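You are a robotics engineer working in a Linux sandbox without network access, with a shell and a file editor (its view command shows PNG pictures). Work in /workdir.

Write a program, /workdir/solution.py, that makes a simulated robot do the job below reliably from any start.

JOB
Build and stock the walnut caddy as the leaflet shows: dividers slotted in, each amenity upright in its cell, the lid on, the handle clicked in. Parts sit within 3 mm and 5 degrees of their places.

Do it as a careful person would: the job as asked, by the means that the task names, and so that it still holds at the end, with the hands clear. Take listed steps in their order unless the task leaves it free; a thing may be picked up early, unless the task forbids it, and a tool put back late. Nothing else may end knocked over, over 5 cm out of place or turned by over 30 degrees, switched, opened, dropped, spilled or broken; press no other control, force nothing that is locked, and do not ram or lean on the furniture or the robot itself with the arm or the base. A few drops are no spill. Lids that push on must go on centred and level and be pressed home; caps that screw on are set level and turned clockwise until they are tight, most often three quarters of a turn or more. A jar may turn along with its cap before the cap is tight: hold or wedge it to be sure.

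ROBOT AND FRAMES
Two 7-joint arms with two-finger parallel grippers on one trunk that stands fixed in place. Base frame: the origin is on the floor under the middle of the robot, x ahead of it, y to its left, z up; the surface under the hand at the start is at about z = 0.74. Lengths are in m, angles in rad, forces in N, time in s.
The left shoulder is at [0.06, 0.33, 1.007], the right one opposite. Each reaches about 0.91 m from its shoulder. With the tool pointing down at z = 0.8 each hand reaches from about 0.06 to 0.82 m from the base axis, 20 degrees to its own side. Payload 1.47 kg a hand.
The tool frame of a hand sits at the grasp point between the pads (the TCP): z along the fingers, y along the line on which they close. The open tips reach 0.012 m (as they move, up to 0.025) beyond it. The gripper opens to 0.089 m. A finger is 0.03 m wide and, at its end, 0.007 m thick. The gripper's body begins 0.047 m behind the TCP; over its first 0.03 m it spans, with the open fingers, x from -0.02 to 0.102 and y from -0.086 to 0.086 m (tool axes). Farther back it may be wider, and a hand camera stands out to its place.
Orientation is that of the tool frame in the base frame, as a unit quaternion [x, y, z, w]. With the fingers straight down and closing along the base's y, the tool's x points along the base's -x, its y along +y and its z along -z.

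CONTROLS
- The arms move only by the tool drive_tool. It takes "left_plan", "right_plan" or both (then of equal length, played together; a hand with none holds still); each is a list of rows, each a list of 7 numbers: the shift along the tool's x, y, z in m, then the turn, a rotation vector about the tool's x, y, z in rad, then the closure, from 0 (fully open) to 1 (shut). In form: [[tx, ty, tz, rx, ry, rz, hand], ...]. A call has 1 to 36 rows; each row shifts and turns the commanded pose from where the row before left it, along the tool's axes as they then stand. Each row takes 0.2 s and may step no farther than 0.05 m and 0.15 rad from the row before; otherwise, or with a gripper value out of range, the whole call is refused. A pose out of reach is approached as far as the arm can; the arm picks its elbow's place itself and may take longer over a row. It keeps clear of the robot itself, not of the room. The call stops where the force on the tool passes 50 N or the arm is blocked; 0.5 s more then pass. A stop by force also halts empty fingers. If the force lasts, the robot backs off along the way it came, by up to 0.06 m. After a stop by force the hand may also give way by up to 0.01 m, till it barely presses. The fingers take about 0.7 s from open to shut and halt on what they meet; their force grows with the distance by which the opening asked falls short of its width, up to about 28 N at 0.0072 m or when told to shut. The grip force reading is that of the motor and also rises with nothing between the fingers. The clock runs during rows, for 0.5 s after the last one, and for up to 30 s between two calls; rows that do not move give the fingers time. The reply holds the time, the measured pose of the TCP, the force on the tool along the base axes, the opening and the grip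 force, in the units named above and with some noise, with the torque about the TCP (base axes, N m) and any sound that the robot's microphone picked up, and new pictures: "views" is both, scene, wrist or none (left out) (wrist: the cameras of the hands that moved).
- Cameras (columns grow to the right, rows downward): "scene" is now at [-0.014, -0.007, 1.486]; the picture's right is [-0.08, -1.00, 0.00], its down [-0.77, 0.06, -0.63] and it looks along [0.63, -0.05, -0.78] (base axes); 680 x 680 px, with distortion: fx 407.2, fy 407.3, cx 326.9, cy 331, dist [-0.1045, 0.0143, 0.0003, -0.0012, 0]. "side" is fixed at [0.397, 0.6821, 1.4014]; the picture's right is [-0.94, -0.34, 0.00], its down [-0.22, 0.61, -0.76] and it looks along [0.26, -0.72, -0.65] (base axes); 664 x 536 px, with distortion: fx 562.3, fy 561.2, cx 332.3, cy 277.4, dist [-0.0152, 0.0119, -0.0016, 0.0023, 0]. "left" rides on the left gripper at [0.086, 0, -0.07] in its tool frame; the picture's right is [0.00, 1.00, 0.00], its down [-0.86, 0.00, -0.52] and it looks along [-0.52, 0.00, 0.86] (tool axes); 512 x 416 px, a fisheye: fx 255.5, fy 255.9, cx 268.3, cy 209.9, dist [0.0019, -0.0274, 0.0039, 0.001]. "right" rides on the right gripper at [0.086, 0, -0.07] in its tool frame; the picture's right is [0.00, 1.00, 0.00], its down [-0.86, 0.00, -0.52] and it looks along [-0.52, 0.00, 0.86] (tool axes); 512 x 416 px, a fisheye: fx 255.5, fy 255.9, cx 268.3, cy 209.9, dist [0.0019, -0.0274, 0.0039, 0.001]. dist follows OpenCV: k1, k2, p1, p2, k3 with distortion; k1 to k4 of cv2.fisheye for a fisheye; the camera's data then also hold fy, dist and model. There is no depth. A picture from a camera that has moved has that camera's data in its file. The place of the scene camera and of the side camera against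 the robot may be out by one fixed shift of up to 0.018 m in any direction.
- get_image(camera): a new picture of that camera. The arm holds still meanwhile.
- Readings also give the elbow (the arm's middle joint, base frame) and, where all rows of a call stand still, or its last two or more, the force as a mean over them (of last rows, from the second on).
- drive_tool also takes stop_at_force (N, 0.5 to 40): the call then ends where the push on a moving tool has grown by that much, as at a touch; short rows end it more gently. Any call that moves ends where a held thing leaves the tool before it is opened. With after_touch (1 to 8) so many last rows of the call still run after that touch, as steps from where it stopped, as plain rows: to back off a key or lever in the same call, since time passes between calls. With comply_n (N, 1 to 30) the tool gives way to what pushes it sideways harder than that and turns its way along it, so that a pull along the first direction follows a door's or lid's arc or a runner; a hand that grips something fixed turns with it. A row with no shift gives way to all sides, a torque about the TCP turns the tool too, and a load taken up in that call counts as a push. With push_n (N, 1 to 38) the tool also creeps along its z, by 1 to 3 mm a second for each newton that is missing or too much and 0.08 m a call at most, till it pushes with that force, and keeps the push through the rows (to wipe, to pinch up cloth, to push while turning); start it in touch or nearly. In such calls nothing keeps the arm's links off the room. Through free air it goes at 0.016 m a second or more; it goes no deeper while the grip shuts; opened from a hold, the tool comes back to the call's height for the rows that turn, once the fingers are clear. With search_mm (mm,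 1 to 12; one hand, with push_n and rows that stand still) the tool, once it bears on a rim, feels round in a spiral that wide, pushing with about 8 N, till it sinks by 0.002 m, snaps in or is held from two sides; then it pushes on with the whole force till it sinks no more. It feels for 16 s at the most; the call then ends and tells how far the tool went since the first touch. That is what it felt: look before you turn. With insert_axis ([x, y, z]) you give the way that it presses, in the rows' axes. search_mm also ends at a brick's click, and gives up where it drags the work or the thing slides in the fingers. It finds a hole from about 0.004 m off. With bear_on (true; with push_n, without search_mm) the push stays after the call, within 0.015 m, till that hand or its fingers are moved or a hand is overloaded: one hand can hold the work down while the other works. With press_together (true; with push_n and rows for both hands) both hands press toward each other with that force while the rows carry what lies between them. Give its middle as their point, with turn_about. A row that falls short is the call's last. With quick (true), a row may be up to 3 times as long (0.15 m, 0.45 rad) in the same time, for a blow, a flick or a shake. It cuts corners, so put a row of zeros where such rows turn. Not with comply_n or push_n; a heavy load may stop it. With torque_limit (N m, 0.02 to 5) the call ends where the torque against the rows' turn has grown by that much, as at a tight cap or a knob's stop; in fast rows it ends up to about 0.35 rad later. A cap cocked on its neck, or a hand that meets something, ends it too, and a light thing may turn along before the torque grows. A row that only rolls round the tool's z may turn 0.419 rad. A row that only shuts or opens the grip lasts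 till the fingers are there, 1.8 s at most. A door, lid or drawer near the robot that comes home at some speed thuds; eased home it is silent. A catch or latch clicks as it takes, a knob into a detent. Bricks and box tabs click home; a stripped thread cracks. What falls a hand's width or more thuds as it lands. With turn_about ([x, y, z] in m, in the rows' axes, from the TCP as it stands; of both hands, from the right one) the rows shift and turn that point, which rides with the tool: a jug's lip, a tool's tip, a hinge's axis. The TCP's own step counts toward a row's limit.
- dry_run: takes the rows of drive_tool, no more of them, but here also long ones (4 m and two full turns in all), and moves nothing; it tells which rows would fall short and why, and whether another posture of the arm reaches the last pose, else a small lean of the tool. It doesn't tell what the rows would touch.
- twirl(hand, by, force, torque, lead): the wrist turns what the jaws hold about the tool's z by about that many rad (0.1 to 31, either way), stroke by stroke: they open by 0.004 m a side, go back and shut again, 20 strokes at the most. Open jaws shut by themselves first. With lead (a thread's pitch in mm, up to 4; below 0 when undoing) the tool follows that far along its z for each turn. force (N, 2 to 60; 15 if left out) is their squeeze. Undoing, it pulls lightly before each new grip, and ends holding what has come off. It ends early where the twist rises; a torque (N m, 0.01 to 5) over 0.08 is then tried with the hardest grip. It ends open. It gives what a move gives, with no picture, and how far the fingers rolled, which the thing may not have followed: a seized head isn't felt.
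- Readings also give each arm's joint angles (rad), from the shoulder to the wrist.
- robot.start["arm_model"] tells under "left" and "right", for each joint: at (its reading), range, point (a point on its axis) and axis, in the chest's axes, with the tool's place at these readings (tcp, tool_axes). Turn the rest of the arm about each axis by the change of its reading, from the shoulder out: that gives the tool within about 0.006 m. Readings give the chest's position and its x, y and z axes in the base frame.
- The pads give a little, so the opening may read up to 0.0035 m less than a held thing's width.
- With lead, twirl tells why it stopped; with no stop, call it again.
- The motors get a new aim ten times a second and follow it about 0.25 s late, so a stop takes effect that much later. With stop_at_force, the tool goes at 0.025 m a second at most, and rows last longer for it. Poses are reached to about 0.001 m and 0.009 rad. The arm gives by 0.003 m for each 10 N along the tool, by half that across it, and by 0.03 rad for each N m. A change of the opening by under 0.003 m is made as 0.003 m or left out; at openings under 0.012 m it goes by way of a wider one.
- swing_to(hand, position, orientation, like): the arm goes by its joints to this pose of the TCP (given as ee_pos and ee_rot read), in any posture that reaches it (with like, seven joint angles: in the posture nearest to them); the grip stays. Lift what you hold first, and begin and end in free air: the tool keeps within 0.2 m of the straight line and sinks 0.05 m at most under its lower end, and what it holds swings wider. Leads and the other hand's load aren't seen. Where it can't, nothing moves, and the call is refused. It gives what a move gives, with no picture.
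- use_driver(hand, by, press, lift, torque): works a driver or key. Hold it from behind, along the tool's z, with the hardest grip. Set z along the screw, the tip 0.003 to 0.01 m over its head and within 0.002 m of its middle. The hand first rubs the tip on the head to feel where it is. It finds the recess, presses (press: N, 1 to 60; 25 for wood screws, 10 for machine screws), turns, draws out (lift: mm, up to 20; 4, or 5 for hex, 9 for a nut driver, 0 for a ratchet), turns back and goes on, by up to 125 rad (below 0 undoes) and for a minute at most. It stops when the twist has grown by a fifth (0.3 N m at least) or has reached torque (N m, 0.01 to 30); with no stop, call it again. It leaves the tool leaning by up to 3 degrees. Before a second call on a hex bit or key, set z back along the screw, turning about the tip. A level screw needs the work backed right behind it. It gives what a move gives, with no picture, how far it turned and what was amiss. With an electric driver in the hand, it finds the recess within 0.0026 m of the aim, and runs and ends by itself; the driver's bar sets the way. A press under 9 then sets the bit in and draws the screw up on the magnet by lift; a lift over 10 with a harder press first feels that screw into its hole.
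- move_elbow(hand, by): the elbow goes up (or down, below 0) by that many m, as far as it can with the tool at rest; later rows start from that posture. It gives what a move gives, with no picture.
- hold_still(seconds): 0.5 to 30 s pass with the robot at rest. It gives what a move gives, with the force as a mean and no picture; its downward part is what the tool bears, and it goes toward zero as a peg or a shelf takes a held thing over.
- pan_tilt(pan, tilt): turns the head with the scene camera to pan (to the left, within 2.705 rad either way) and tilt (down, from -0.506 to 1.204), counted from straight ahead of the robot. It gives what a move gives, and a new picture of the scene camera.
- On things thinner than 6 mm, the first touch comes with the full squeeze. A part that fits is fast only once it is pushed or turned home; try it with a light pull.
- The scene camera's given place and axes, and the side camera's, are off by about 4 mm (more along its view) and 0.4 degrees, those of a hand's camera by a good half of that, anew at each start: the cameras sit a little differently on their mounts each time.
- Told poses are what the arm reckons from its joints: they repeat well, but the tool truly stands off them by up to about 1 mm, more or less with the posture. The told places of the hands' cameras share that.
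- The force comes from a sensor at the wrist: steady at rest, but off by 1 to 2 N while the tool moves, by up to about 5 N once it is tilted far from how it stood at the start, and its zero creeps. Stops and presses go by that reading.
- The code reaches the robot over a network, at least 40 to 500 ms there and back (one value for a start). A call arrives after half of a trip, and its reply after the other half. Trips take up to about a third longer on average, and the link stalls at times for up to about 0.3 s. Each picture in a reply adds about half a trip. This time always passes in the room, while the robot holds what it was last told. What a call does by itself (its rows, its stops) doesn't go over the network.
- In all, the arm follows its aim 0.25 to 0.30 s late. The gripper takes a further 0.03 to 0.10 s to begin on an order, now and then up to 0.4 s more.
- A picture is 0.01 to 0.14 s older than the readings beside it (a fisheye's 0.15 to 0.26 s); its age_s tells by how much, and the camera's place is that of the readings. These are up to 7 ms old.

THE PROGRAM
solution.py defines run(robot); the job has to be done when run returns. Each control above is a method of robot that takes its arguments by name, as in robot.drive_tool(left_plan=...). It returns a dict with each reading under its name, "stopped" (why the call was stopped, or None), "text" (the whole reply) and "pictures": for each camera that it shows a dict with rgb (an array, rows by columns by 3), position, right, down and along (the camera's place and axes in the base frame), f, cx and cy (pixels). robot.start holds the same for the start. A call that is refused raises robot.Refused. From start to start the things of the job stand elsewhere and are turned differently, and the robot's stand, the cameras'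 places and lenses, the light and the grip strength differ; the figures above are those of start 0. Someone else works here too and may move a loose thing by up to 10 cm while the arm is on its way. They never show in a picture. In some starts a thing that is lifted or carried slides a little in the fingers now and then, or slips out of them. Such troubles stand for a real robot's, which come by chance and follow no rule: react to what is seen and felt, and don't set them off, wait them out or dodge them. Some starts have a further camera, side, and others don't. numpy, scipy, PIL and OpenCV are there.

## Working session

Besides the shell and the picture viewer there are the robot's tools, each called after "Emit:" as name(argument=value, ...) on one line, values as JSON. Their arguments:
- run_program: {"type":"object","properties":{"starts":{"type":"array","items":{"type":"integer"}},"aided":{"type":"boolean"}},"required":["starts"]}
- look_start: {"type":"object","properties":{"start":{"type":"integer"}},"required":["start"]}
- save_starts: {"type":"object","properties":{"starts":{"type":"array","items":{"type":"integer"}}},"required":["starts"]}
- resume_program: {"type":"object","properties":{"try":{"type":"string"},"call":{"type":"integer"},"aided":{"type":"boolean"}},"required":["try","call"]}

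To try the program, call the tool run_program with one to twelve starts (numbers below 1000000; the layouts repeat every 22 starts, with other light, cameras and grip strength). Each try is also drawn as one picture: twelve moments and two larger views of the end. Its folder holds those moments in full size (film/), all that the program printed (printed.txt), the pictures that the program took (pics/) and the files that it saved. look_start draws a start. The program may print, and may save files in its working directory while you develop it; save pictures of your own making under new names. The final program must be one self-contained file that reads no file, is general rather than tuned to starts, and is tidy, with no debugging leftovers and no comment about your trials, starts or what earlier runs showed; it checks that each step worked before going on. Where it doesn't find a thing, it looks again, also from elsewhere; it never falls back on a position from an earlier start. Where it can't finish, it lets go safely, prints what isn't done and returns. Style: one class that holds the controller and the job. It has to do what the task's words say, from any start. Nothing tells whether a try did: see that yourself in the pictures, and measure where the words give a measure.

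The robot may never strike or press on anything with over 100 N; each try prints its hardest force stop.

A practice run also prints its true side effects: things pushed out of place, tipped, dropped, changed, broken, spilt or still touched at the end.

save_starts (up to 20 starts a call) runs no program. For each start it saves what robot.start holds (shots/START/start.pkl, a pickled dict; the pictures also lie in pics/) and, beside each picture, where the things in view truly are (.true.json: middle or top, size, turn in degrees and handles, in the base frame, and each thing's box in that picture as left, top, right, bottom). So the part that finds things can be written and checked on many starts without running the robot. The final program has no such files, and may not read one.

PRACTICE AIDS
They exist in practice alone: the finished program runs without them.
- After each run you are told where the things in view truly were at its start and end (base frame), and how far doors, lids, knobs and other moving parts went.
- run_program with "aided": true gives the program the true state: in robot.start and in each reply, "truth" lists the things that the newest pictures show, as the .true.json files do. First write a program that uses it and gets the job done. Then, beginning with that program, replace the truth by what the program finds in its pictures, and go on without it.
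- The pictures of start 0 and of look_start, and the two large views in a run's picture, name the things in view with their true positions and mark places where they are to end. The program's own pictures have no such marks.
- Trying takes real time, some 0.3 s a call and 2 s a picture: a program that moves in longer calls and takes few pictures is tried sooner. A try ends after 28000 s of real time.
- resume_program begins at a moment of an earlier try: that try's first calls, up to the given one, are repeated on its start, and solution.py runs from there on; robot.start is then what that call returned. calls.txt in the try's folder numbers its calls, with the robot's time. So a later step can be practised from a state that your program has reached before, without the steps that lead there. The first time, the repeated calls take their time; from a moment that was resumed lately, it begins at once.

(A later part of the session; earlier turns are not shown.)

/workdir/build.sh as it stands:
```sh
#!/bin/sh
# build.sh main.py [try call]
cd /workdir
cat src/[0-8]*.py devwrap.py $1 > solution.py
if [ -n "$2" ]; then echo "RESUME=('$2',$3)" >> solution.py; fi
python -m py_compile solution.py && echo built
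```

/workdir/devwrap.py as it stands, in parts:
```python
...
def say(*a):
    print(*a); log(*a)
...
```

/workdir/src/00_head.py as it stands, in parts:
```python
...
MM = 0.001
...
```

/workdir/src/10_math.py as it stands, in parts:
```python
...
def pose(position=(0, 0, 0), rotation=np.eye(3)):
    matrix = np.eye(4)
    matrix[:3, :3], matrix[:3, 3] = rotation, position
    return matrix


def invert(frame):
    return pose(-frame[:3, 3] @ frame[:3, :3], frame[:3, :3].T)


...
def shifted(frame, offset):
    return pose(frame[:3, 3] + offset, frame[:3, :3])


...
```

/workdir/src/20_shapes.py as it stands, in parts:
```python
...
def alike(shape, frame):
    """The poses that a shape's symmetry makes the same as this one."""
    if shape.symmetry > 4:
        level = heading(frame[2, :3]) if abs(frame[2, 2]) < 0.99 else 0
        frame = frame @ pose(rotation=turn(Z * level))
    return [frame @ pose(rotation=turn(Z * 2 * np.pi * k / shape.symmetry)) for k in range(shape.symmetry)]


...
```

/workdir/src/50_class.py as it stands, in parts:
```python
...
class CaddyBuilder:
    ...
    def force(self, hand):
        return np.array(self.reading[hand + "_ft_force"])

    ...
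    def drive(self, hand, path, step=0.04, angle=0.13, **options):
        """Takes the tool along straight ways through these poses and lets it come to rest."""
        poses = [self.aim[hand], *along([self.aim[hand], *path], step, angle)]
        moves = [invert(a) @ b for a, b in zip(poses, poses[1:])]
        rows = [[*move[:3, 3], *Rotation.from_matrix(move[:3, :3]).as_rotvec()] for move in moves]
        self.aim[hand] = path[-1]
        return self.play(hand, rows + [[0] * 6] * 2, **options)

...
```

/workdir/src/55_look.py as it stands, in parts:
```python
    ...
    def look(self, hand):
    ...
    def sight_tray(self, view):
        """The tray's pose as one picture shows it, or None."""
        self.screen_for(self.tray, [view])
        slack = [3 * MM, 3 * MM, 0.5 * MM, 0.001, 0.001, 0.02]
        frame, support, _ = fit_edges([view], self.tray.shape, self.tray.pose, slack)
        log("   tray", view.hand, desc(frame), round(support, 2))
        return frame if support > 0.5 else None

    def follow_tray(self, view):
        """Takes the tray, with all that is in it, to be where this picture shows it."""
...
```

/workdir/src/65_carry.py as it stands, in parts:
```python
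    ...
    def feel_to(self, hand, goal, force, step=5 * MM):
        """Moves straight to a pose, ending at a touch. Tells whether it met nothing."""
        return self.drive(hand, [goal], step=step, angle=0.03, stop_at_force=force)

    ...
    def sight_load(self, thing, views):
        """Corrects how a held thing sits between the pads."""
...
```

```bash
cd /workdir && grep -v '^[a-z].* tilt' runs/011_start9/log.txt | cut -c1-150
```

```text
  #1 t2 swing l [0.3994, 0.4205, 1.0301]  F [0.5, 0.0, 0.2] gap 0.0888 0.1   
  #2 t4 swing r [0.4273, -0.4274, 1.0295]  F [0.1, 0.2, 0.2] gap 0.0888 0.0   
  #3 t6 drive r [0.4001, -0.4203, 1.0302] e[0.1 -0.3 0.2|0 0 1] F [0.0, 0.1, 0.1] gap 0.0888 0.0   
  #5 t9 swing r [0.5993, -0.3577, 1.0295]  F [0.2, 0.1, -0.3] gap 0.0888 0.1   
  #6 t11 drive r [0.6599, -0.3597, 1.03] e[-0.1 0.3 0.0|-4 -1 -3] F [-0.2, 0.1, 0.1] gap 0.0888 0.0   
  #8 t14 drive r [0.6198, -0.1202, 1.0296] e[-0.2 -0.2 -0.4|-2 0 -1] F [0.0, 0.3, 0.2] gap 0.0888 0.0   
  #10 t18 swing r [0.38, -0.0797, 1.0305]  F [0.2, 0.0, 0.3] gap 0.0888 0.1   
  #11 t19 drive r [0.3799, -0.0797, 1.0296] e[-0.1 0.3 -0.4|4 -4 -2] F [0.1, 0.3, 0.1] gap 0.0888 0.0   
  #13 t22 swing r [0.399, -0.4212, 1.0295]  F [0.4, 0.1, -0.3] gap 0.0888 0.1   
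  #14 t24 drive l [0.3998, 0.42, 1.03] e[-0.2 0.0 0.0|-2 -1 -2] F [0.2, 0.3, 0.4] gap 0.0888 0.0   
  #16 t27 swing l [0.599, 0.3571, 1.0299]  F [0.4, 0.0, 0.3] gap 0.0888 0.1   
  #17 t29 drive l [0.6604, 0.3606, 1.0299] e[0.4 0.6 -0.1|-2 1 -3] F [0.4, -0.1, 0.3] gap 0.0888 0.0   
  #19 t32 drive l [0.6197, 0.1197, 1.0302] e[-0.3 -0.3 0.2|-0 2 5] F [0.3, 0.0, 0.4] gap 0.0888 0.1   
  #21 t36 swing l [0.3793, 0.0798, 1.0295]  F [0.7, 0.3, -0.4] gap 0.0888 0.0   
  #22 t38 drive l [0.3797, 0.0798, 1.0297] e[-0.3 -0.2 -0.3|-2 0 2] F [0.6, 0.4, -0.5] gap 0.0888 0.0   
  #24 t42 drive l [0.5324, 0.0563, 0.9323] e[-0.1 0.2 0.3|-2 4 3] F [0.7, 0.2, 0.3] gap 0.0888 0.0   
  #26 t45 drive l [0.527, 0.0591, 1.0304] e[-0.0 -0.2 0.4|2 0 2] F [0.0, 0.5, 0.6] gap 0.0888 0.0   
  #27 t48 swing l [0.5372, 0.0776, 1.0302]  F [0.9, 0.2, 0.2] gap 0.0888 0.0   
  #28 t50 drive l [0.5782, 0.0556, 0.9216] e[0.2 -0.3 -0.4|2 -0 -3] F [0.6, 0.0, 0.5] gap 0.0888 0.1   
  #30 t54 drive l [0.5675, 0.0736, 0.8927] e[0.4 -0.2 0.7|1 -2 -3] F [0.3, 0.0, 0.1] gap 0.0888 0.2   
  #32 t57 drive l [0.5519, 0.1044, 0.9425] e[0.0 0.1 0.5|3 -5 2] F [0.2, 0.0, 0.3] gap 0.0888 0.0   
  #34 t60 drive l [0.5421, 0.0682, 0.9227] e[0.1 0.2 0.7|3 -3 -3] F [0.9, 0.2, -0.1] gap 0.0888 0.0   
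  #36 t64 drive l [0.5377, 0.0548, 0.8924] e[-0.3 -0.1 0.4|-0 2 1] F [0.5, 0.3, 0.4] gap 0.0888 0.0   
  #38 t67 drive l [0.5485, 0.039, 0.9221] e[0.4 0.4 0.1|1 3 -1] F [0.2, 0.2, 0.4] gap 0.0888 0.1   
  #40 t70 drive l [0.5231, 0.0533, 1.0309] e[-0.4 -0.0 0.9|1 3 -1] F [0.4, -0.2, 0.3] gap 0.0888 0.1   
  #41 t76 swing l [0.4004, 0.4198, 1.0299]  F [0.6, -0.3, 0.3] gap 0.0888 0.1   
  #42 t80 drive r [0.5317, 0.0509, 0.9315] e[-0.8 -0.0 -0.1|1 -1 -2] F [0.5, 0.3, -0.1] gap 0.0888 0.0   
  #44 t83 drive r [0.577, 0.0582, 0.9219] e[-0.4 0.1 0.3|-2 -2 2] F [0.0, -0.3, 0.1] gap 0.0888 0.1   
  #46 t87 drive r [0.5696, 0.0386, 0.8919] e[0.1 -0.2 0.3|-2 1 4] F [0.2, 0.1, -0.1] gap 0.0888 0.1   
  #48 t90 drive r [0.5584, 0.0062, 0.9421] e[-0.7 -0.1 0.5|1 4 3] F [0.3, 0.4, 0.1] gap 0.0888 0.0   
  #50 t94 drive r [0.5433, 0.0403, 0.9221] e[-0.5 -0.3 0.5|4 -5 -3] F [0.2, -0.2, 0.2] gap 0.0888 0.1   
  #52 t97 drive r [0.5374, 0.0526, 0.8922] e[-0.4 -0.4 0.6|-0 4 2] F [0.5, -0.1, 0.1] gap 0.0888 0.0   
  #54 t100 drive r [0.5449, 0.0706, 0.922] e[-0.4 -0.0 0.4|0 0 2] F [0.3, -0.3, 0.2] gap 0.0888 0.0   
== mark stock call 55 t100 cpu 43
  #56 t134 drive r [0.4759, 0.0134, 1.0297] e[-0.7 -0.5 -0.3|1 2 2] F [0.4, -0.4, 0.2] gap 0.0888 0.1   
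  #57 t139 swing r [0.3997, -0.4201, 1.03]  F [0.3, -0.1, -0.1] gap 0.0888 0.0   
  #58 t144 drive l [0.6803, 0.0345, 0.8494] e[0.3 -0.1 0.3|3 -0 0] F [0.5, 0.5, 0.2] gap 0.026 0.0   
   seen [0.6797 0.0352 0.7516] tilt 0.1 az -56 yaw 90.0 1.11
  #60 t146 drive l [0.6792, 0.0352, 0.8191] e[-0.5 0.0 -0.0|2 -1 0] F [0.1, 0.0, 0.3] gap 0.026 0.0   
  #61 t148 drive l [0.68, 0.0348, 0.7891] e[0.3 -0.4 -0.0|2 -1 0] F [0.4, 0.0, 0.1] gap 0.026 0.2   
  #62 t150 drive l [0.68, 0.0349, 0.7893] e[0.3 -0.3 0.2|2 -1 0] F [0.4, 0.1, 0.0] gap 0.004 25.6   
   gap 0.004 25.6 [0.4 0.1 0. ]
True
   load 1 shift [-3.7738  0.3474 -0.8427] turn [-0.9333  0.2003  0.0652] 0.63 0.95
  #64 t153 drive l [0.6802, 0.0352, 0.8495] e[0.5 0.0 0.4|2 -1 0] F [0.2, 0.1, 0.0] gap 0.004 25.6   
  #65 t155 drive l [0.5319, 0.0537, 0.8492] e[-0.5 -0.4 0.1|1 1 1] F [0.3, 0.2, 0.1] gap 0.004 25.8   
True
   tray left [0.5579 0.0552 0.7519] tilt 0.0 az -83 yaw -0.0 0.88
   load 1 shift [-2.6353  0.1727 -0.8727] turn [-0.9709  0.5048  0.0418] 0.62 0.99
  #67 t158 swing r [0.4021, -0.0758, 1.0303]  F [0.6, -0.3, 0.2] gap 0.0888 0.0   
  #68 t160 drive r [0.4018, -0.0755, 0.9729] e[-0.3 0.0 0.3|1 -2 -1] F [0.4, -0.2, 0.4] gap 0.0888 0.0   
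   tray right [0.5581 0.0542 0.7513] tilt 0.0 az -24 yaw -0.1 0.83
   load 2 shift [ 0.4185  0.2217 -0.3361] turn [-0.9341  0.2876  0.0588] 0.69 1.09
   load 1 shift [ 0.3458 -0.0395 -0.1866] turn [0.189  0.1593 0.0542] 0.71 0.99
== mark over call 69 t160 cpu 44
== end 69 160.0 43.856169803
```

```bash
cd /workdir && cat > m3.py <<'E'
def main(j):
    t=j.dividers[0]; h=t.hand
    T=min(alike(t.shape,j.tray.pose@t.place),key=lambda f:np.linalg.norm(f-j.target))
    G=invert(t.grip)
    for dx,dy in ((0,0),(0,1),(0,-1),(0,1.8),(0,-1.8),(1,0),(-1.6,0),(2.2,0)):
        F=shifted(T,np.array([dx,dy,0])*MM)
        j.drive(h,[shifted(F,Z*0.034)@G])
        j.robot.verbose=False
        ok=j.feel_to(h,shifted(F,Z*0.024)@G,3,1*MM)
        say((dx,dy),ok,'z',round((t.pose[2,3]-T[2,3])*1000,1),'xy',(t.pose-T)[:2,3]*1000,j.force(h),j.reading[h+'_ft_torque'])
        if ok and (dx,dy) in ((0,0),(-1.6,0),(0,1)):
            ok=j.feel_to(h,shifted(F,-Z*0.003)@G,10,2*MM)
            say('   deep',ok,'z',round((t.pose[2,3]-T[2,3])*1000,1),'xy',(t.pose-T)[:2,3]*1000,j.force(h),j.reading[h+'_ft_torque'])
        j.drive(h,[shifted(F,Z*0.048)@G],step=0.01)
        v=j.look(h); j.follow_tray(v); v=j.look('right'); s=j.sight_tray(v); v.frame=j.tray.pose@invert(s)@v.frame; t.grip=j.sight_load(t,[v]); G=invert(t.grip)
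        T=min(alike(t.shape,j.tray.pose@t.place),key=lambda f:np.linalg.norm(f-j.target))
E
./build.sh m3.py 011_start9 69
```

```text
built
```

Emit:
resume_program(try="011_start9", call=69)

```text
start 9: the program ran to its end; ended at 220 s after 41 calls; force stops 0; side effects: caddy long is still touched; picture: runs/012_start9/film.png
truly, at the start (base frame, m): long divider middle [0.68, 0.035, 0.767], turned -90.0 degrees; long divider middle [0.718, 0.035, 0.767], turned -90.0 degrees; short divider middle [0.605, 0.345, 0.767], turned 0.0 degrees; short divider middle [0.605, 0.3, 0.767], turned 0.0 degrees; short divider middle [0.605, 0.255, 0.767], turned 0.0 degrees; mouth rinse middle [0.759, -0.287, 0.798], turned 115.0 degrees; hair balm middle [0.731, -0.128, 0.798], turned -95.0 degrees; bath foam middle [0.684, -0.279, 0.798], turned 9.0 degrees; hand cream middle [0.755, -0.196, 0.798], turned 0.0 degrees; sewing kit carton middle [0.585, -0.303, 0.785], turned 178.0 degrees; shoe sponge carton middle [0.631, -0.209, 0.785], turned -43.0 degrees; cotton buds carton middle [0.569, -0.2, 0.785], turned -87.0 degrees; shaving foam carton middle [0.65, -0.128, 0.785], turned -82.0 degrees; face scrub pot middle [0.464, -0.221, 0.775], turned 30.0 degrees; body butter pot middle [0.404, -0.091, 0.763], turned 111.0 degrees; foot soak pot middle [0.569, -0.128, 0.775], turned -90.0 degrees
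truly, at the end (base frame, m): long divider middle [0.535, 0.056, 0.825], turned -90.0 degrees; long divider middle [0.718, 0.035, 0.767], turned -90.0 degrees; short divider middle [0.605, 0.345, 0.767], turned 0.0 degrees; short divider middle [0.605, 0.3, 0.767], turned 0.0 degrees; short divider middle [0.605, 0.255, 0.767], turned 0.0 degrees; mouth rinse middle [0.759, -0.287, 0.798], turned 115.0 degrees; hair balm middle [0.731, -0.128, 0.798], turned -95.0 degrees; bath foam middle [0.684, -0.279, 0.798], turned 9.0 degrees; hand cream middle [0.755, -0.196, 0.798], turned 0.0 degrees; sewing kit carton middle [0.585, -0.303, 0.785], turned 178.0 degrees; shoe sponge carton middle [0.631, -0.209, 0.785], turned -43.0 degrees; cotton buds carton middle [0.569, -0.2, 0.785], turned -87.0 degrees; shaving foam carton middle [0.65, -0.128, 0.785], turned -82.0 degrees; face scrub pot middle [0.464, -0.221, 0.775], turned 30.0 degrees; body butter pot middle [0.404, -0.091, 0.763], turned 111.0 degrees; foot soak pot middle [0.569, -0.128, 0.775], turned -90.0 degrees
(0, 0) True z 24.4 xy [-0.1618 -0.5882] [ 0.3 -0.1  0. ] [0.02, 0.03, 0.01]
   deep True z -0.4 xy [-0.1618 -0.1882] [-1.  -0.1  3.8] [0.37, 0.06, 0.09]
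(0, 1) False z 26.9 xy [-0.037   0.2035] [ 0.  -0.7  0.1] [0.03, 0.01, 0.02]
(0, -1) False z 29.2 xy [ 0.5667 -1.2704] [0.2 0.  0.5] [-0.02, 0.03, 0.0]
(0, 1.8) False z 29.0 xy [-0.3367  1.4807] [ 0.3 -1.2  0.7] [0.09, 0.03, 0.0]
(0, -1.8) False z 28.5 xy [ 0.2439 -1.2392] [-0.2  0.3 -0.2] [0.02, -0.04, 0.01]
(1, 0) True z 24.1 xy [0.37   0.0606] [-0.1  0.2 -0.2] [-0.03, -0.03, 0.01]
(-1.6, 0) False z 29.7 xy [-2.1246 -0.4578] [0.1 0.3 0.4] [-0.13, -0.03, 0.03]
(2.2, 0) False z 29.3 xy [1.5637 0.2811] [-0.2  0.1  0.2] [-0.05, -0.01, -0.01]
```

```bash
cd /workdir && d=$(ls -d runs/* | tail -1); echo $d; cut -c1-190 $d/log.txt | grep -v 'tray right'
```

```text
runs/012_start9
  #70 t162 drive l [0.5326, 0.055, 0.8334] e[0.4 -0.2 -0.1|-2 -3 -1] F [-0.2, -0.1, 0.2] gap 0.004 26.0   
(0, 0) True z 24.4 xy [-0.1618 -0.5882] [ 0.3 -0.1  0. ] [0.02, 0.03, 0.01]
   deep True z -0.4 xy [-0.1618 -0.1882] [-1.  -0.1  3.8] [0.37, 0.06, 0.09]
   tray left [0.5577 0.0552 0.7520] tilt 0.0 az -79 yaw -0.0 0.88
   load 1 shift [ 0.1476 -0.02    0.0169] turn [ 0.1764 -0.0224 -0.1063] 0.74 1.0
  #77 t177 drive l [0.5319, 0.0553, 0.8264] e[-0.1 -1.0 2.9|6 -3 1] F [0.0, -0.7, 0.1] gap 0.004 25.8 stopped in row 12 (left hand): the force on the tool changed by as much as was asked; th
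(0, 1) False z 26.9 xy [-0.037   0.2035] [ 0.  -0.7  0.1] [0.03, 0.01, 0.02]
   tray left [0.5575 0.0553 0.7517] tilt 0.1 az -75 yaw -0.0 0.89
   load 1 shift [-0.3796 -0.0274 -0.0393] turn [ 0.1875 -0.2603  0.0638] 0.71 0.98
  #82 t184 drive l [0.5326, 0.0539, 0.8284] e[0.6 -0.2 5.2|-1 2 -0] F [0.2, 0.0, 0.5] gap 0.004 26.1 stopped in row 9 (left hand): the force on the tool changed by as much as was asked; the 
(0, -1) False z 29.2 xy [ 0.5667 -1.2704] [0.2 0.  0.5] [-0.02, 0.03, 0.0]
   tray left [0.5577 0.0554 0.7519] tilt 0.1 az -73 yaw -0.0 0.86
   load 1 shift [ 0.1976 -0.0181  0.0062] turn [ 0.071   0.1115 -0.031 ] 0.72 0.98
  #87 t191 drive l [0.5317, 0.0568, 0.8284] e[-0.4 -0.4 5.0|3 -2 -2] F [0.3, -1.2, 0.7] gap 0.004 25.9 stopped in row 8 (left hand): the force on the tool changed by as much as was asked; th
(0, 1.8) False z 29.0 xy [-0.3367  1.4807] [ 0.3 -1.2  0.7] [0.09, 0.03, 0.0]
   tray left [0.5574 0.0553 0.7517] tilt 0.1 az -69 yaw -0.1 0.87
   load 1 shift [-0.2584 -0.0139  0.1293] turn [ 0.1365 -0.236   0.0819] 0.77 1.01
  #92 t197 drive l [0.5322, 0.0541, 0.8278] e[0.3 0.8 4.5|-6 3 -0] F [-0.2, 0.3, -0.2] gap 0.004 25.8 stopped in row 10 (left hand): the force on the tool changed by as much as was asked; th
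(0, -1.8) False z 28.5 xy [ 0.2439 -1.2392] [-0.2  0.3 -0.2] [0.02, -0.04, 0.01]
   tray left [0.5575 0.0552 0.7518] tilt 0.1 az -67 yaw -0.0 0.86
   load 1 shift [-0.0275  0.0144  0.1367] turn [ 0.1169  0.1748 -0.056 ] 0.74 0.99
(1, 0) True z 24.1 xy [0.37   0.0606] [-0.1  0.2 -0.2] [-0.03, -0.03, 0.01]
   tray left [0.5574 0.0553 0.7518] tilt 0.1 az -66 yaw -0.0 0.87
   load 1 shift [-0.2132  0.0026 -0.2849] turn [ 0.1799 -0.0175 -0.0576] 0.75 0.99
  #102 t211 drive l [0.5297, 0.0544, 0.829] e[-0.7 -0.5 5.7|-0 -6 4] F [0.1, 0.3, 0.4] gap 0.004 25.9 stopped in row 8 (left hand): the force on the tool changed by as much as was asked; the
(-1.6, 0) False z 29.7 xy [-2.1246 -0.4578] [0.1 0.3 0.4] [-0.13, -0.03, 0.03]
   tray left [0.5576 0.0554 0.7518] tilt 0.1 az -63 yaw -0.0 0.86
   load 1 shift [0.4629 0.0559 0.0898] turn [-0.1161  0.0317  0.0316] 0.73 1.0
  #107 t218 drive l [0.534, 0.0556, 0.8286] e[-0.4 0.3 5.3|1 6 0] F [-0.2, 0.1, 0.2] gap 0.004 26.0 stopped in row 8 (left hand): the force on the tool changed by as much as was asked; the c
(2.2, 0) False z 29.3 xy [1.5637 0.2811] [-0.2  0.1  0.2] [-0.05, -0.01, -0.01]
   tray left [0.5576 0.0551 0.7518] tilt 0.1 az -59 yaw -0.0 0.88
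   load 1 shift [ 0.5085 -0.0149  0.1619] turn [0.037  0.0957 0.0374] 0.72 0.97
== end 110 219.4 2.215793757
```

```bash
cd /workdir; ls; ls src runs; wc -l src/*; cat src/00_head.py src/03_const.py; head -c 1500 src/05_colours.py
```

```text
__pycache__
base.py
build.sh
cam.py
col.py
dev.py
devwrap.py
e1.py
k.py
m1.py
m2.py
m3.py
mkcol.sh
mont.py
pics
plantest.py
runs
samples.py
shots
solution.py
src
start0
t.py
tr.py
train.py
v
runs:
003_start12
004_start0
005_start0
006_start0
007_start0
008_start14
009_start0
010_start11
010_start4
010_start9
011_start9
012_start9

src:
00_head.py
03_const.py
05_colours.py
10_math.py
20_shapes.py
30_vision.py
50_class.py
55_look.py
60_plan.py
65_carry.py
   15 src/00_head.py
   15 src/03_const.py
   21 src/05_colours.py
  215 src/10_math.py
  261 src/20_shapes.py
  335 src/30_vision.py
  199 src/50_class.py
  162 src/55_look.py
   73 src/60_plan.py
   66 src/65_carry.py
 1362 total
"""Builds and stocks the walnut amenity caddy with two arms and their hand cameras."""

import heapq
from functools import lru_cache
from itertools import product
from types import SimpleNamespace as Record

import cv2
import numpy as np
from scipy import ndimage
from scipy.spatial.transform import Rotation

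MM = 0.001
DEG = np.pi / 180
HANDS = ("left", "right")
OPEN = 0.0888
SNUG = 0.007
TABLE_HEIGHT = 0.74
PERCH_HEIGHT = 1.03
MAT = 0.012
FLOOR = 0.010
RIM = 0.040
PITCH = 0.052

# The leaflet's plan: rows from the back to the front, each from the left to the right.
ROWS = (
    (("mouth rinse", "blue"), ("hair balm", "yellow"), ("bath foam", "pink"), ("hand cream", "white")),
    (("sewing kit", "red"), ("shoe sponge", "black"), ("cotton buds", "green"), ("shaving foam", "orange")),
    (("face scrub", "teal"), ("body butter", "purple"), ("foot soak", "grey"), ("cream jar", "cream")),
)

# Tones relative to the table, in hundredths: means, spreads and correlations.
COLOURS = {
    "table": (0, 0, 0, 0.8, 0.8, 11.7, 0.3, 0.4, 0.6),
    "blue": (-45, 38, -53, 12.1, 6.1, 23.5, -0.9, 0.1, -0.1),
    "yellow": (27, -118, -46, 3.0, 24.2, 26.4, -0.9, -0.3, 0.4),
    "pink": (57, 15, -16, 6.0, 2.1, 22.9, 0.9, -0.1, 0.1),
    "white": (9, -7, 4, 1.8, 1.8, 28.0, -0.6, 0.1, 0.5),
    "red": (81, -3, -70, 22.1, 3.5, 34.1, -0.1, -0.2, -0.2),
    "black": (4, -5, -118, 6.3, 4.4, 32.8, -0.5, 0.4, -0.2),
    "green": (-39, -42, -74, 11.8, 10.4, 34.9, 0.8, 0.4, 0.1),
    "orange": (54, -68, -67, 8.0, 23.3, 30.1, -0.9, -0.0, -0.2),
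    "teal": (-57, -3, -47, 22.9, 1.1, 38.2, 0.4, 0.4, 0.0),
    "purple": (32, 44, -24, 7.9, 9.8, 31.6, 0.9, 0.3, -0.0),
    "grey": (4, -1, -26, 3.1, 1.1, 42.7, -0.1, 0.9, -0.0),
    "cream": (10, -13, -29, 3.1, 4.3, 25.3, -0.9, -0.3, 0.6),
    "wood": (25, -44, -65, 2.9, 6.9, 27.7, -0.8, -0.2, 0.4),
    "walnut": (30, -19, -66, 6.1, 7.9, 31.0, -0.9, -0.6, 0.7),
    "label": (19, -9, -112, 8.3, 6.4, 27.5, -0.6, -0.2, 0.1),
    "brass": (29, -71, -65, 7.6, 25.0, 32.0, -0.7, -0.5, 0.6),
}
```

```bash
cd /workdir; cat src/10_math.py src/20_shapes.py
```

```text
# ---------------------------------------------------------------- poses

X, Y, Z = np.eye(3)


def unit(v):
    return v / (np.linalg.norm(v, axis=-1, keepdims=True) + 1e-12)


def turn(vector):
    return cv2.Rodrigues(np.asarray(vector, float))[0]


def turn_between(start, end):
    """Rotation vector, in base axes, from one pose's orientation to another's."""
    return Rotation.from_matrix(end[:3, :3] @ start[:3, :3].T).as_rotvec()


def pose(position=(0, 0, 0), rotation=np.eye(3)):
    matrix = np.eye(4)
    matrix[:3, :3], matrix[:3, 3] = rotation, position
    return matrix


def invert(frame):
    return pose(-frame[:3, 3] @ frame[:3, :3], frame[:3, :3].T)


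def apply(frame, points):
    return np.asarray(points, float) @ frame[:3, :3].T + frame[:3, 3]


def shifted(frame, offset):
    return pose(frame[:3, 3] + offset, frame[:3, :3])


def at_height(frame, height):
    return shifted(frame, Z * (height - frame[2, 3]))


def turned(frame, vector, pivot):
    rotation = turn(vector)
    return pose(pivot + rotation @ (frame[:3, 3] - pivot), rotation @ frame[:3, :3])


def heading(vector):
    return np.arctan2(vector[1], vector[0])


def tool(position, yaw=0.0, lean=0.0):
    """Tool pointing down, its camera behind it, then leant ahead and yawed."""
    return pose(position, turn(Z * yaw) @ turn(-Y * lean) @ np.diag([-1.0, 1.0, -1.0]))


def aimed(point, yaw, lean, distance):
    """A tool pose whose camera sees a point from this far, below the fingers in the picture."""
    frame = tool(point, yaw, lean)
    return shifted(frame, -frame[:3, :3] @ (np.array([0.086, 0, -0.07]) + distance * np.array([-0.39, 0, 0.92])))


def between(start, end, step, angle):
    """Poses on the straight way from start (left out) to end."""
    offset, vector = end[:3, 3] - start[:3, 3], turn_between(start, end)
    count = int(max(np.linalg.norm(offset) / step, np.linalg.norm(vector) / angle)) + 1
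    return [pose(start[:3, 3] + offset * k / count, turn(vector * k / count) @ start[:3, :3])
            for k in range(1, count + 1)]


def along(poses, step, angle):
    return [p for a, b in zip(poses, poses[1:]) for p in between(a, b, step, angle)]


def lattice(*axes):
    return np.stack(np.meshgrid(*axes, indexing="ij"), -1).reshape(-1, len(axes))


def spread(half, step):
    count = int(round(half / step))
    return np.arange(-count, count + 1) * step


# ---------------------------------------------------------------- arm kinematics

def make_arm(model, chest):
    axes = unit(np.array(model["axis"], float))
    skew = np.cross(np.eye(3)[None], axes[:, None])
    tcp = pose(model["tcp"], Rotation.from_matrix(np.array(model["tool_axes"]).T).as_matrix())
    low, high = np.array(model["range"]).T
    return Record(zero=np.array(model["at"]), points=np.array(model["point"]), axes=axes,
                  skew=skew, tcp=tcp, chest=chest, low=low, high=high)


def forward(arm, joints):
    """Tool poses, joint places and joint axes for a batch of postures."""
    frame = np.tile(arm.chest, (len(joints), 1, 1))
    link = np.tile(np.eye(4), (len(joints), 1, 1))
    points, axes = [], []
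    for angle, point, axis, skew in zip((joints - arm.zero).T, arm.points, arm.axes, arm.skew):
        points.append(frame[:, :3, :3] @ point + frame[:, :3, 3])
        axes.append(frame[:, :3, :3] @ axis)
        angle = angle[:, None, None]
        link[:, :3, :3] = np.eye(3) + np.sin(angle) * skew + (1 - np.cos(angle)) * (skew @ skew)
        link[:, :3, 3] = point - link[:, :3, :3] @ point
        frame = frame @ link
    return frame @ arm.tcp, np.stack(points, 1), np.stack(axes, 1)


def inverse(arm, joints, goal, rounds, locked=()):
    """Least joint motion toward a tool pose. Gives the postures and what they miss by."""
    for k in range(rounds + 1):
        frame, points, axes = forward(arm, joints)
        twist = Rotation.from_matrix(goal[:3, :3] @ frame[:, :3, :3].transpose(0, 2, 1))
        error = np.hstack([goal[:3, 3] - frame[:, :3, 3], 0.3 * twist.as_rotvec()])
        miss = np.linalg.norm(error, axis=1)
        if k == rounds or miss.max() < 3e-4:
            return joints, miss
        rates = np.concatenate([np.cross(axes, frame[:, None, :3, 3] - points), 0.3 * axes], 2)
        rates[:, list(locked)] = 0
        normal = rates.transpose(0, 2, 1) @ rates + 1e-4 * np.eye(6)
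        step = (rates @ np.linalg.solve(normal, error[..., None]))[..., 0]
        joints = joints + step / np.maximum(1, np.abs(step).max(1, keepdims=True) / 0.4)


def shoulder(arm):
    return apply(arm.chest, arm.points[0])


def side_of(arm):
    return np.sign(shoulder(arm)[1])


def overreach(arm, goal):
    """By how much the wrist would have to be farther out than the straight arm allows."""
    offset = goal[:3, 3] - 0.247 * goal[:3, 2] - shoulder(arm)
    axial = offset @ goal[:3, 2]
    return np.hypot(axial, np.sqrt(max(0.0, offset @ offset - axial ** 2)) - 0.076) - 0.646


def perch(arm, goal):
    """A pose like this one, high up and drawn back, where the arm is free to swing."""
    offset = (goal[:3, 3] - shoulder(arm)) * [1, 1, 0]
    span = np.clip(np.linalg.norm(offset), 0.38, 0.54)
    return at_height(pose(shoulder(arm) + unit(offset) * span, goal[:3, :3]), PERCH_HEIGHT)


def azimuth(arm, point):
    return heading(point - shoulder(arm))


def winding(arm, goal):
    """How far the wrist is rolled from the end of its range at a tool pose, from 0 to a full turn."""
    yaw = heading(goal[:3, 1]) - np.pi / 2
    return side_of(arm) * (yaw - azimuth(arm, goal[:3, 3] - 0.247 * goal[:3, 2])) % (2 * np.pi)


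def postures(arm, goal):
    """Postures with the elbow up that reach a tool pose."""
    swivel = -side_of(arm) * azimuth(arm, goal[:3, 3] - 0.247 * goal[:3, 2])
    seeds = np.array([[swivel - 0.8 * twist, 0.3, twist, 1.7, -0.3 * twist, bend, roll]
                      for twist in (-0.6, -0.2, 0.2, 0.6, 1.0) for bend in (1.0, -0.3) for roll in (-2, 0, 2)])
    joints, miss = inverse(arm, seeds, goal, 20, locked=[2])
    joints = (joints[miss < MM] + np.pi) % (2 * np.pi) - np.pi
    return joints[np.unique(np.round(joints / 0.2), axis=0, return_index=True)[1]]


def link_room(arm, joints):
    """How far elbow and hand keep from the table, the walls and the robot, in units of 0.2 m."""
    frame, points, _ = forward(arm, joints)
    elbow, wrist = points[:, 3], points[:, 5]
    hand = np.stack([wrist, points[:, 6], frame[:, :3, 3]], 1)
    return 5 * np.min([wrist[:, 2] - TABLE_HEIGHT - 0.13, wrist[:, 0] - 0.08, elbow[:, 2] - 1.0,
                       0.56 - np.abs(elbow[:, 1]), side_of(arm) * elbow[:, 1] - 0.05,
                       np.linalg.norm((hand - shoulder(arm))[..., :2], axis=2).min(1) - 0.21], 0)


def ease(arm, joints, path):
    """How far each posture keeps from all limits while it follows a path; below 0, it can't."""
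    low = np.maximum(arm.low + 0.12, [-1.7, -0.9, -1.4, 0.55, -2.6, -1.2, -4])
    high = np.minimum(arm.high - 0.12, [2.2, 1.7, 1.7, 2.85, 2.6, 2.5, 4])
    spare = np.full(len(joints), 0.6)
    for goal in along(path, 0.05, 0.2):
        before = joints
        joints, miss = inverse(arm, joints, goal, 4)
        spare = np.min([spare, (joints - low).min(1), (high - joints).min(1), 500 * (1.5 * MM - miss),
                        1.0 - np.abs(joints - before).max(1), link_room(arm, joints)], 0)
        if spare.max() < 0:
            break
    return spare


def overhead(arm, x, y, height=PERCH_HEIGHT):
    """A tool pose that points down here, facing ahead as nearly as the wrist's roll allows."""
    side = side_of(arm)
    return tool((x, y, height), side * max(0.0, side * azimuth(arm, np.array([x, y, 0])) + 0.45))


def hover(arm, goal):
    """A pose over this one from which the camera has a good view, as far as the arm reaches."""
    poses = [shifted(goal, Z * height) for height in (0.06, 0.05, 0.04, 0.03)]
    return next((p for p in poses if overreach(arm, p) < -0.01), poses[-1])


def make_end(arm, hold, frame, cost):
    """One end of a transfer with what it costs the arm, or None where the arm can't be there."""
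    goal = frame @ hold.tool
    slant = np.arccos(np.clip(-goal[2, 2], -1, 1))
    if slant > 58 * DEG or abs(goal[2, 1] - hold.tool[2, 1]) > 0.3:
        return None
    spare, wound = -overreach(arm, shifted(goal, Z * 0.03)), winding(arm, goal)
    if spare < 5 * MM or abs(wound - np.pi) > np.pi - 0.3:
        return None
    cost += (0.8 * slant + 0.8 * slant ** 2 + 3 * abs(goal[2, 1] - hold.tool[2, 1]) + 0.03 * wound
             + max(0.0, 1 - spare / 0.03) + max(0.0, abs(wound - np.pi) - 2.5))
    return Record(frame=frame, tool=goal, cost=cost, winding=wound, room=None)


# ---------------------------------------------------------------- solids (made in mm, kept in m)

def box(centre, half, colour=None):
    return Record(frame=pose(np.array(centre) * MM), half=np.array(half) * MM,
                  round=False, colour=colour)


def rod(start, end, radius, colour=None):
    start, end = np.array(start) * MM, np.array(end) * MM
    axis = unit(end - start)
    side = unit(np.cross(Y if abs(axis[1]) < 0.9 else X, axis))
    frame = pose((start + end) / 2, np.column_stack([side, np.cross(axis, side), axis]))
    half = np.array([radius * MM, radius * MM, np.linalg.norm(end - start) / 2])
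    return Record(frame=frame, half=half, round=True, colour=colour)


def drum(radius, low, high, colour=None):
    return rod((0, 0, low), (0, 0, high), radius, colour)


def placed(solids, frame):
    return [Record(**{**vars(solid), "frame": frame @ solid.frame}) for solid in solids]


def line(start, end, step=3.0):
    """Points along a straight edge, each followed by the edge's direction."""
    start, end = np.array(start, float), np.array(end, float)
    count = max(6, int(np.linalg.norm(end - start) / step))
    points = start + (np.arange(count)[:, None] + 0.5) / count * (end - start)
    return np.hstack([points * MM, np.tile(unit(end - start), (count, 1))])


def ring(radius, height, centre=(0, 0)):
    angle = np.linspace(0, 2 * np.pi, int(2.5 * radius) + 8, endpoint=False)
    out = np.column_stack([np.cos(angle), np.sin(angle), 0 * angle])
    return np.hstack([(out * radius + [*centre, height]) * MM, np.cross(Z, out)])


def rectangle(a, b, height, step=3.0):
    corners = [(a, b, height), (-a, b, height), (-a, -b, height), (a, -b, height)]
    return np.vstack([line(corners[k - 1], corners[k], step) for k in range(4)])


def block_edges(a, b, height):
    uprights = [line((x, y, 0), (x, y, height)) for x in (-a, a) for y in (-b, b)]
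    return [rectangle(a, b, 0), rectangle(a, b, height), *uprights]


def surface(solid, step):
    """Points spread over a solid's surface."""
    counts = np.ceil(2 * solid.half / step).astype(int) + 1
    cube = lattice(*(np.linspace(-1, 1, n) for n in counts))
    cube = cube[np.abs(cube).max(1) > 0.999]
    if solid.round:
        cube[:, :2] = unit(cube[:, :2]) * np.abs(cube[:, :2]).max(1, keepdims=True)
    return apply(solid.frame, cube * solid.half)


def make_hold(width, height, lean=0, depth=0, shift=0, roll=0, cost=0.0):
    """The tool in a shape's frame, closing along its y, with the tips this deep past a point."""
    point = np.array([shift, 0, height]) * MM
    frame = turned(tool(point, 0, lean * DEG), X * roll * DEG, point)
    frame = shifted(frame, frame[:3, 2] * (depth * MM - fingertip(width * MM)))
    return Record(width=width * MM, tool=frame, cost=cost)


def top_holds(width, height):
    return [make_hold(width, height, lean) for lean in (0, 10, -10, 20, -20, 30, -30)]


def side_holds(width, high, middle):
    """Holds for a lying thing: from its top's side to stand it up, from elsewhere to move it."""
    holds = []
    for lean, side in product((35, 45, 55, 70, 90, 110, 120, 130), (-1, 1)):
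        slant = abs(90 - lean) * DEG
        depth = min(11, (13.5 - 15 * np.sin(slant)) / np.cos(slant))
        holds.append(make_hold(width, high if lean < 90 else middle, side * lean, depth, cost=0.5))
    return holds


def make_shape(kind, solids, edges, holds=(), symmetry=24):
    cloud = np.vstack([surface(solid, 5 * MM) for solid in solids])
    low, high = cloud.min(0), cloud.max(0)
    return Record(kind=kind, solids=solids, edges=np.vstack(edges), cloud=cloud, holds=holds,
                  symmetry=symmetry, height=high[2], half=(high - low) / 2, middle=(high + low) / 2)


def bottle_shape():
    solids = [drum(17, 0, 11, "own"), drum(17, 11, 47, "label"), drum(17, 47, 63, "own"),
              drum(14, 63, 70, "own"), drum(10.7, 70, 92, "own")]
    edges = [ring(16, 0), ring(17, 11), ring(17, 47), ring(10.3, 92)]
    return make_shape("bottle", solids, edges, top_holds(21.4, 77) + side_holds(34, 46, 33))


def carton_shape():
    return make_shape("carton", [box((0, 0, 33), (18, 18, 33), "own")], block_edges(18, 18, 66),
                      top_holds(36, 55) + side_holds(36, 42, 33), 4)


def pot_shape():
    solids = [drum(17.7, 0, 34, "own"), drum(19, 34, 46, "own")]
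    return make_shape("pot", solids, [ring(17.2, 0), ring(18.7, 46)],
                      top_holds(38, 36) + side_holds(38, 27, 32))


def jar_shape():
    return make_shape("jar", [drum(19, 0, 44, "own")], [ring(18.7, 0), ring(18.8, 44), ring(16, 44)],
                      top_holds(38, 34) + side_holds(38, 24, 22))


def lid_shape():
    solids = [drum(15, 0, 5, "own"), drum(18.5, 5, 12, "own"), drum(6.8, 12, 27, "own")]
    holds = [make_hold(13.6, 14 + 15 * np.sin(abs(lean) * DEG), lean) for lean in (0, 10, -10, 20, -20)]
    return make_shape("lid", solids, [ring(18.3, 5), ring(18.3, 12), ring(6.6, 27)], holds)


def divider_shape(length):
    solids = [box((0, 0, 15), (length / 2, 2, 15), "own")]
    holds = [make_hold(4, 13, lean, shift=shift, cost=abs(shift) / 30)
             for lean in (0, 15, -15, 28, -28, 38, -38) for shift in (0, 26, -26)]
    return make_shape("divider", solids, block_edges(length / 2, 2, 30), holds, 2)


def handle_shape():
    solids = [rod((-50, 0, 128), (50, 0, 128), 9, "walnut")]
    for side in (-1, 1):
        bends = [(side * (98.5 + 20 * np.cos(a)), 0, 108 + 20 * np.sin(a))
                 for a in np.linspace(0, np.pi / 2, 4)]
        points = [(side * 118.5, 0, 0), *bends, (side * 50, 0, 128)]
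        solids += [rod(a, b, 3.5, "own") for a, b in zip(points, points[1:])]
    ends = [line((x, -3, 137), (x, 3, 137)) for x in (-50, 50)]
    holds = [make_hold(18, 128, lean, 16, roll=roll)
             for lean in (0, 15, -15) for roll in (0, 12, -12, 22, -22, 32, -32)]
    return make_shape("handle", solids, ends, holds, 2)


def tray_shape():
    solids = [box((0, 0, 5), (85, 111, 5), "own")]
    edges = [rectangle(85, 111, 40), rectangle(76, 102, 40)]
    for side in (-1, 1):
        solids += [box((side * 80.5, 0, 25), (4.5, 111, 15), "own"),
                   box((0, side * 106.5, 25), (76, 4.5, 15), "own"),
                   rod((0, side * 118.5, 4), (0, side * 118.5, 40), 7.5, "brass")]
    return make_shape("tray", solids, edges)


def alike(shape, frame):
    """The poses that a shape's symmetry makes the same as this one."""
    if shape.symmetry > 4:
        level = heading(frame[2, :3]) if abs(frame[2, 2]) < 0.99 else 0
        frame = frame @ pose(rotation=turn(Z * level))
    return [frame @ pose(rotation=turn(Z * 2 * np.pi * k / shape.symmetry)) for k in range(shape.symmetry)]


def grounded(shape, rotation):
    """The pose of a shape turned like this that rests on a level top, its middle over the origin."""
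    return pose(-(rotation @ shape.middle) * [1, 1, 0] - Z * (shape.cloud @ rotation[2]).min(), rotation)


def lying_poses(shape, headings):
    return [grounded(shape, turn(Z * a * DEG) @ turn(Y * np.pi / 2)) for a in headings]


def resting_poses(shape, yaw):
    """The ways in which a shape can rest that look different."""
    if shape.kind == "handle":
        return [pose(Z * 8 * MM, turn(Z * yaw))]
    if shape.kind in ("divider", "lid"):
        return [pose(rotation=turn(Z * yaw))]
    standing = np.arange(0, 90, 18) if shape.kind == "carton" else [0]
    lying = np.arange(0, 360 if shape.kind == "bottle" else 180, 22.5)
    return [pose(rotation=turn(Z * a * DEG)) for a in standing] + lying_poses(shape, lying)


def fingertip(gap):
    """How far the fingertips reach beyond the TCP at this opening."""
    return np.sqrt(0.055 ** 2 - (gap / 2 - 0.009) ** 2) - 0.030


@lru_cache(maxsize=None)
def gripper(gap_mm):
    """The gripper's solids in the tool frame, and points on them with the room each one needs."""
    tip, inner = fingertip(gap_mm * MM) / MM, gap_mm / 2
    parts = [(box((0, 0, -53), (25, 52, 8)), 4), (box((0, 0, -106), (37, 52, 45)), 6),
             (box((68, 0, -77), (38, 18, 15)), 6), (box((-42, 0, -94), (13, 15, 19)), 6),
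             (drum(46, -290, -150), 10)]
    for side in (-1, 1):
        for top, bottom, thick, room in ((10, 0, 7, 0), (40, 10, 12.5, 0), (50, 40, 24, 2),
                                         (60, 50, 36, 3), (80, 60, 47, 4)):
            centre = (0, side * (inner + thick / 2), tip - (top + bottom) / 2)
            parts.append((box(centre, (15, thick / 2, (top - bottom) / 2)), room))
    clouds = [surface(solid, (4 + 1.5 * room) * MM) for solid, room in parts]
    rooms = [np.full(len(cloud), room * MM) for cloud, (_, room) in zip(clouds, parts)]
    return Record(solids=[solid for solid, _ in parts], cloud=np.vstack(clouds),
                  room=np.concatenate(rooms))


def distance(points, solid):
    local = np.abs((points - solid.frame[:3, 3]) @ solid.frame[:3, :3])
    if solid.round:
        local[:, 0], local[:, 1] = np.hypot(local[:, 0], local[:, 1]), 0
    over = local - solid.half
    return np.linalg.norm(np.maximum(over, 0), axis=1) + np.minimum(over.max(1), 0)


def clearance(points, solids, room=0.0, enough=0.03):
    """Least distance from points to solids; more than enough is not told apart."""
    room = np.broadcast_to(room, len(points))
    low, high = points.min(0), points.max(0)
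    least = enough
    for solid in solids:
        reach = np.abs(solid.frame[:3, :3]) @ solid.half + max(least, 0) + 0.01
        centre = solid.frame[:3, 3]
        if (centre + reach > low).all() and (centre - reach < high).all():
            near = np.flatnonzero(points[:, 2] < centre[2] + reach[2])
            near = near[(np.abs(points[near] - centre) < reach).all(1)]
            if len(near):
                least = min(least, (distance(points[near], solid) - room[near]).min())
    return least


def cast(eye, rays, solids, grow=0.0):
    """Distance along each ray to the first solid that it meets, and that solid's index."""
    depth, which = np.full(len(rays), np.inf), np.full(len(rays), -1)
    for index, solid in enumerate(solids):
        half, offset = solid.half + grow, solid.frame[:3, 3] - eye
        spare = offset @ offset - half @ half
        near = np.flatnonzero(rays @ offset > (np.sqrt(spare) if spare > 0 else -9))
        if not len(near):
            continue
        origin, way = -offset @ solid.frame[:3, :3], rays[near] @ solid.frame[:3, :3] + 1e-9
        middle, span = -origin / way, half / np.abs(way)
        if solid.round:
            flat = way[:, 0] ** 2 + way[:, 1] ** 2
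            closest = -(way[:, :2] @ origin[:2]) / flat
            chord = closest ** 2 - (origin[:2] @ origin[:2] - half[0] ** 2) / flat
            middle[:, :2] = closest[:, None]
            span[:, :2] = (np.sign(chord) * np.sqrt(np.abs(chord)))[:, None]
        enter, leave = (middle - span).max(1), (middle + span).min(1)
        hit = (enter < leave) & (enter > 0) & (enter < depth[near])
        depth[near[hit]], which[near[hit]] = enter[hit], index
    return depth, which


def workbench():
    """Table, mat, walls and leaflet, about the place where the tray stands at first."""
    leaflet = box((307, -28, 120), (4, 212, 153))
    leaflet.frame = turned(leaflet.frame, Y * 27 * DEG, leaflet.frame[:3, 3])
    tops = [box((12, 0, -62), (400, 900, 50)), box((52, -22, -6), (162, 339, 6))]
    return tops, [leaflet, box((350, -28, 0), (85, 208, 40)), box((462, 0, 400), (50, 900, 600)),
                  box((0, -800, 400), (900, 50, 600))]


def holder(shape):
    """What a divider or the handle stands in at first."""
    if shape.kind == "handle":
        return [rod((x, 0, -8), (x, 0, 27), 11) for x in (-118.5, 118.5)]
    reach = shape.half[0] / MM - 22
    return [box((x, y, 4.5), (6, 4, 4.5)) for x in (-reach, reach) for y in (-6.5, 6.5)]
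```

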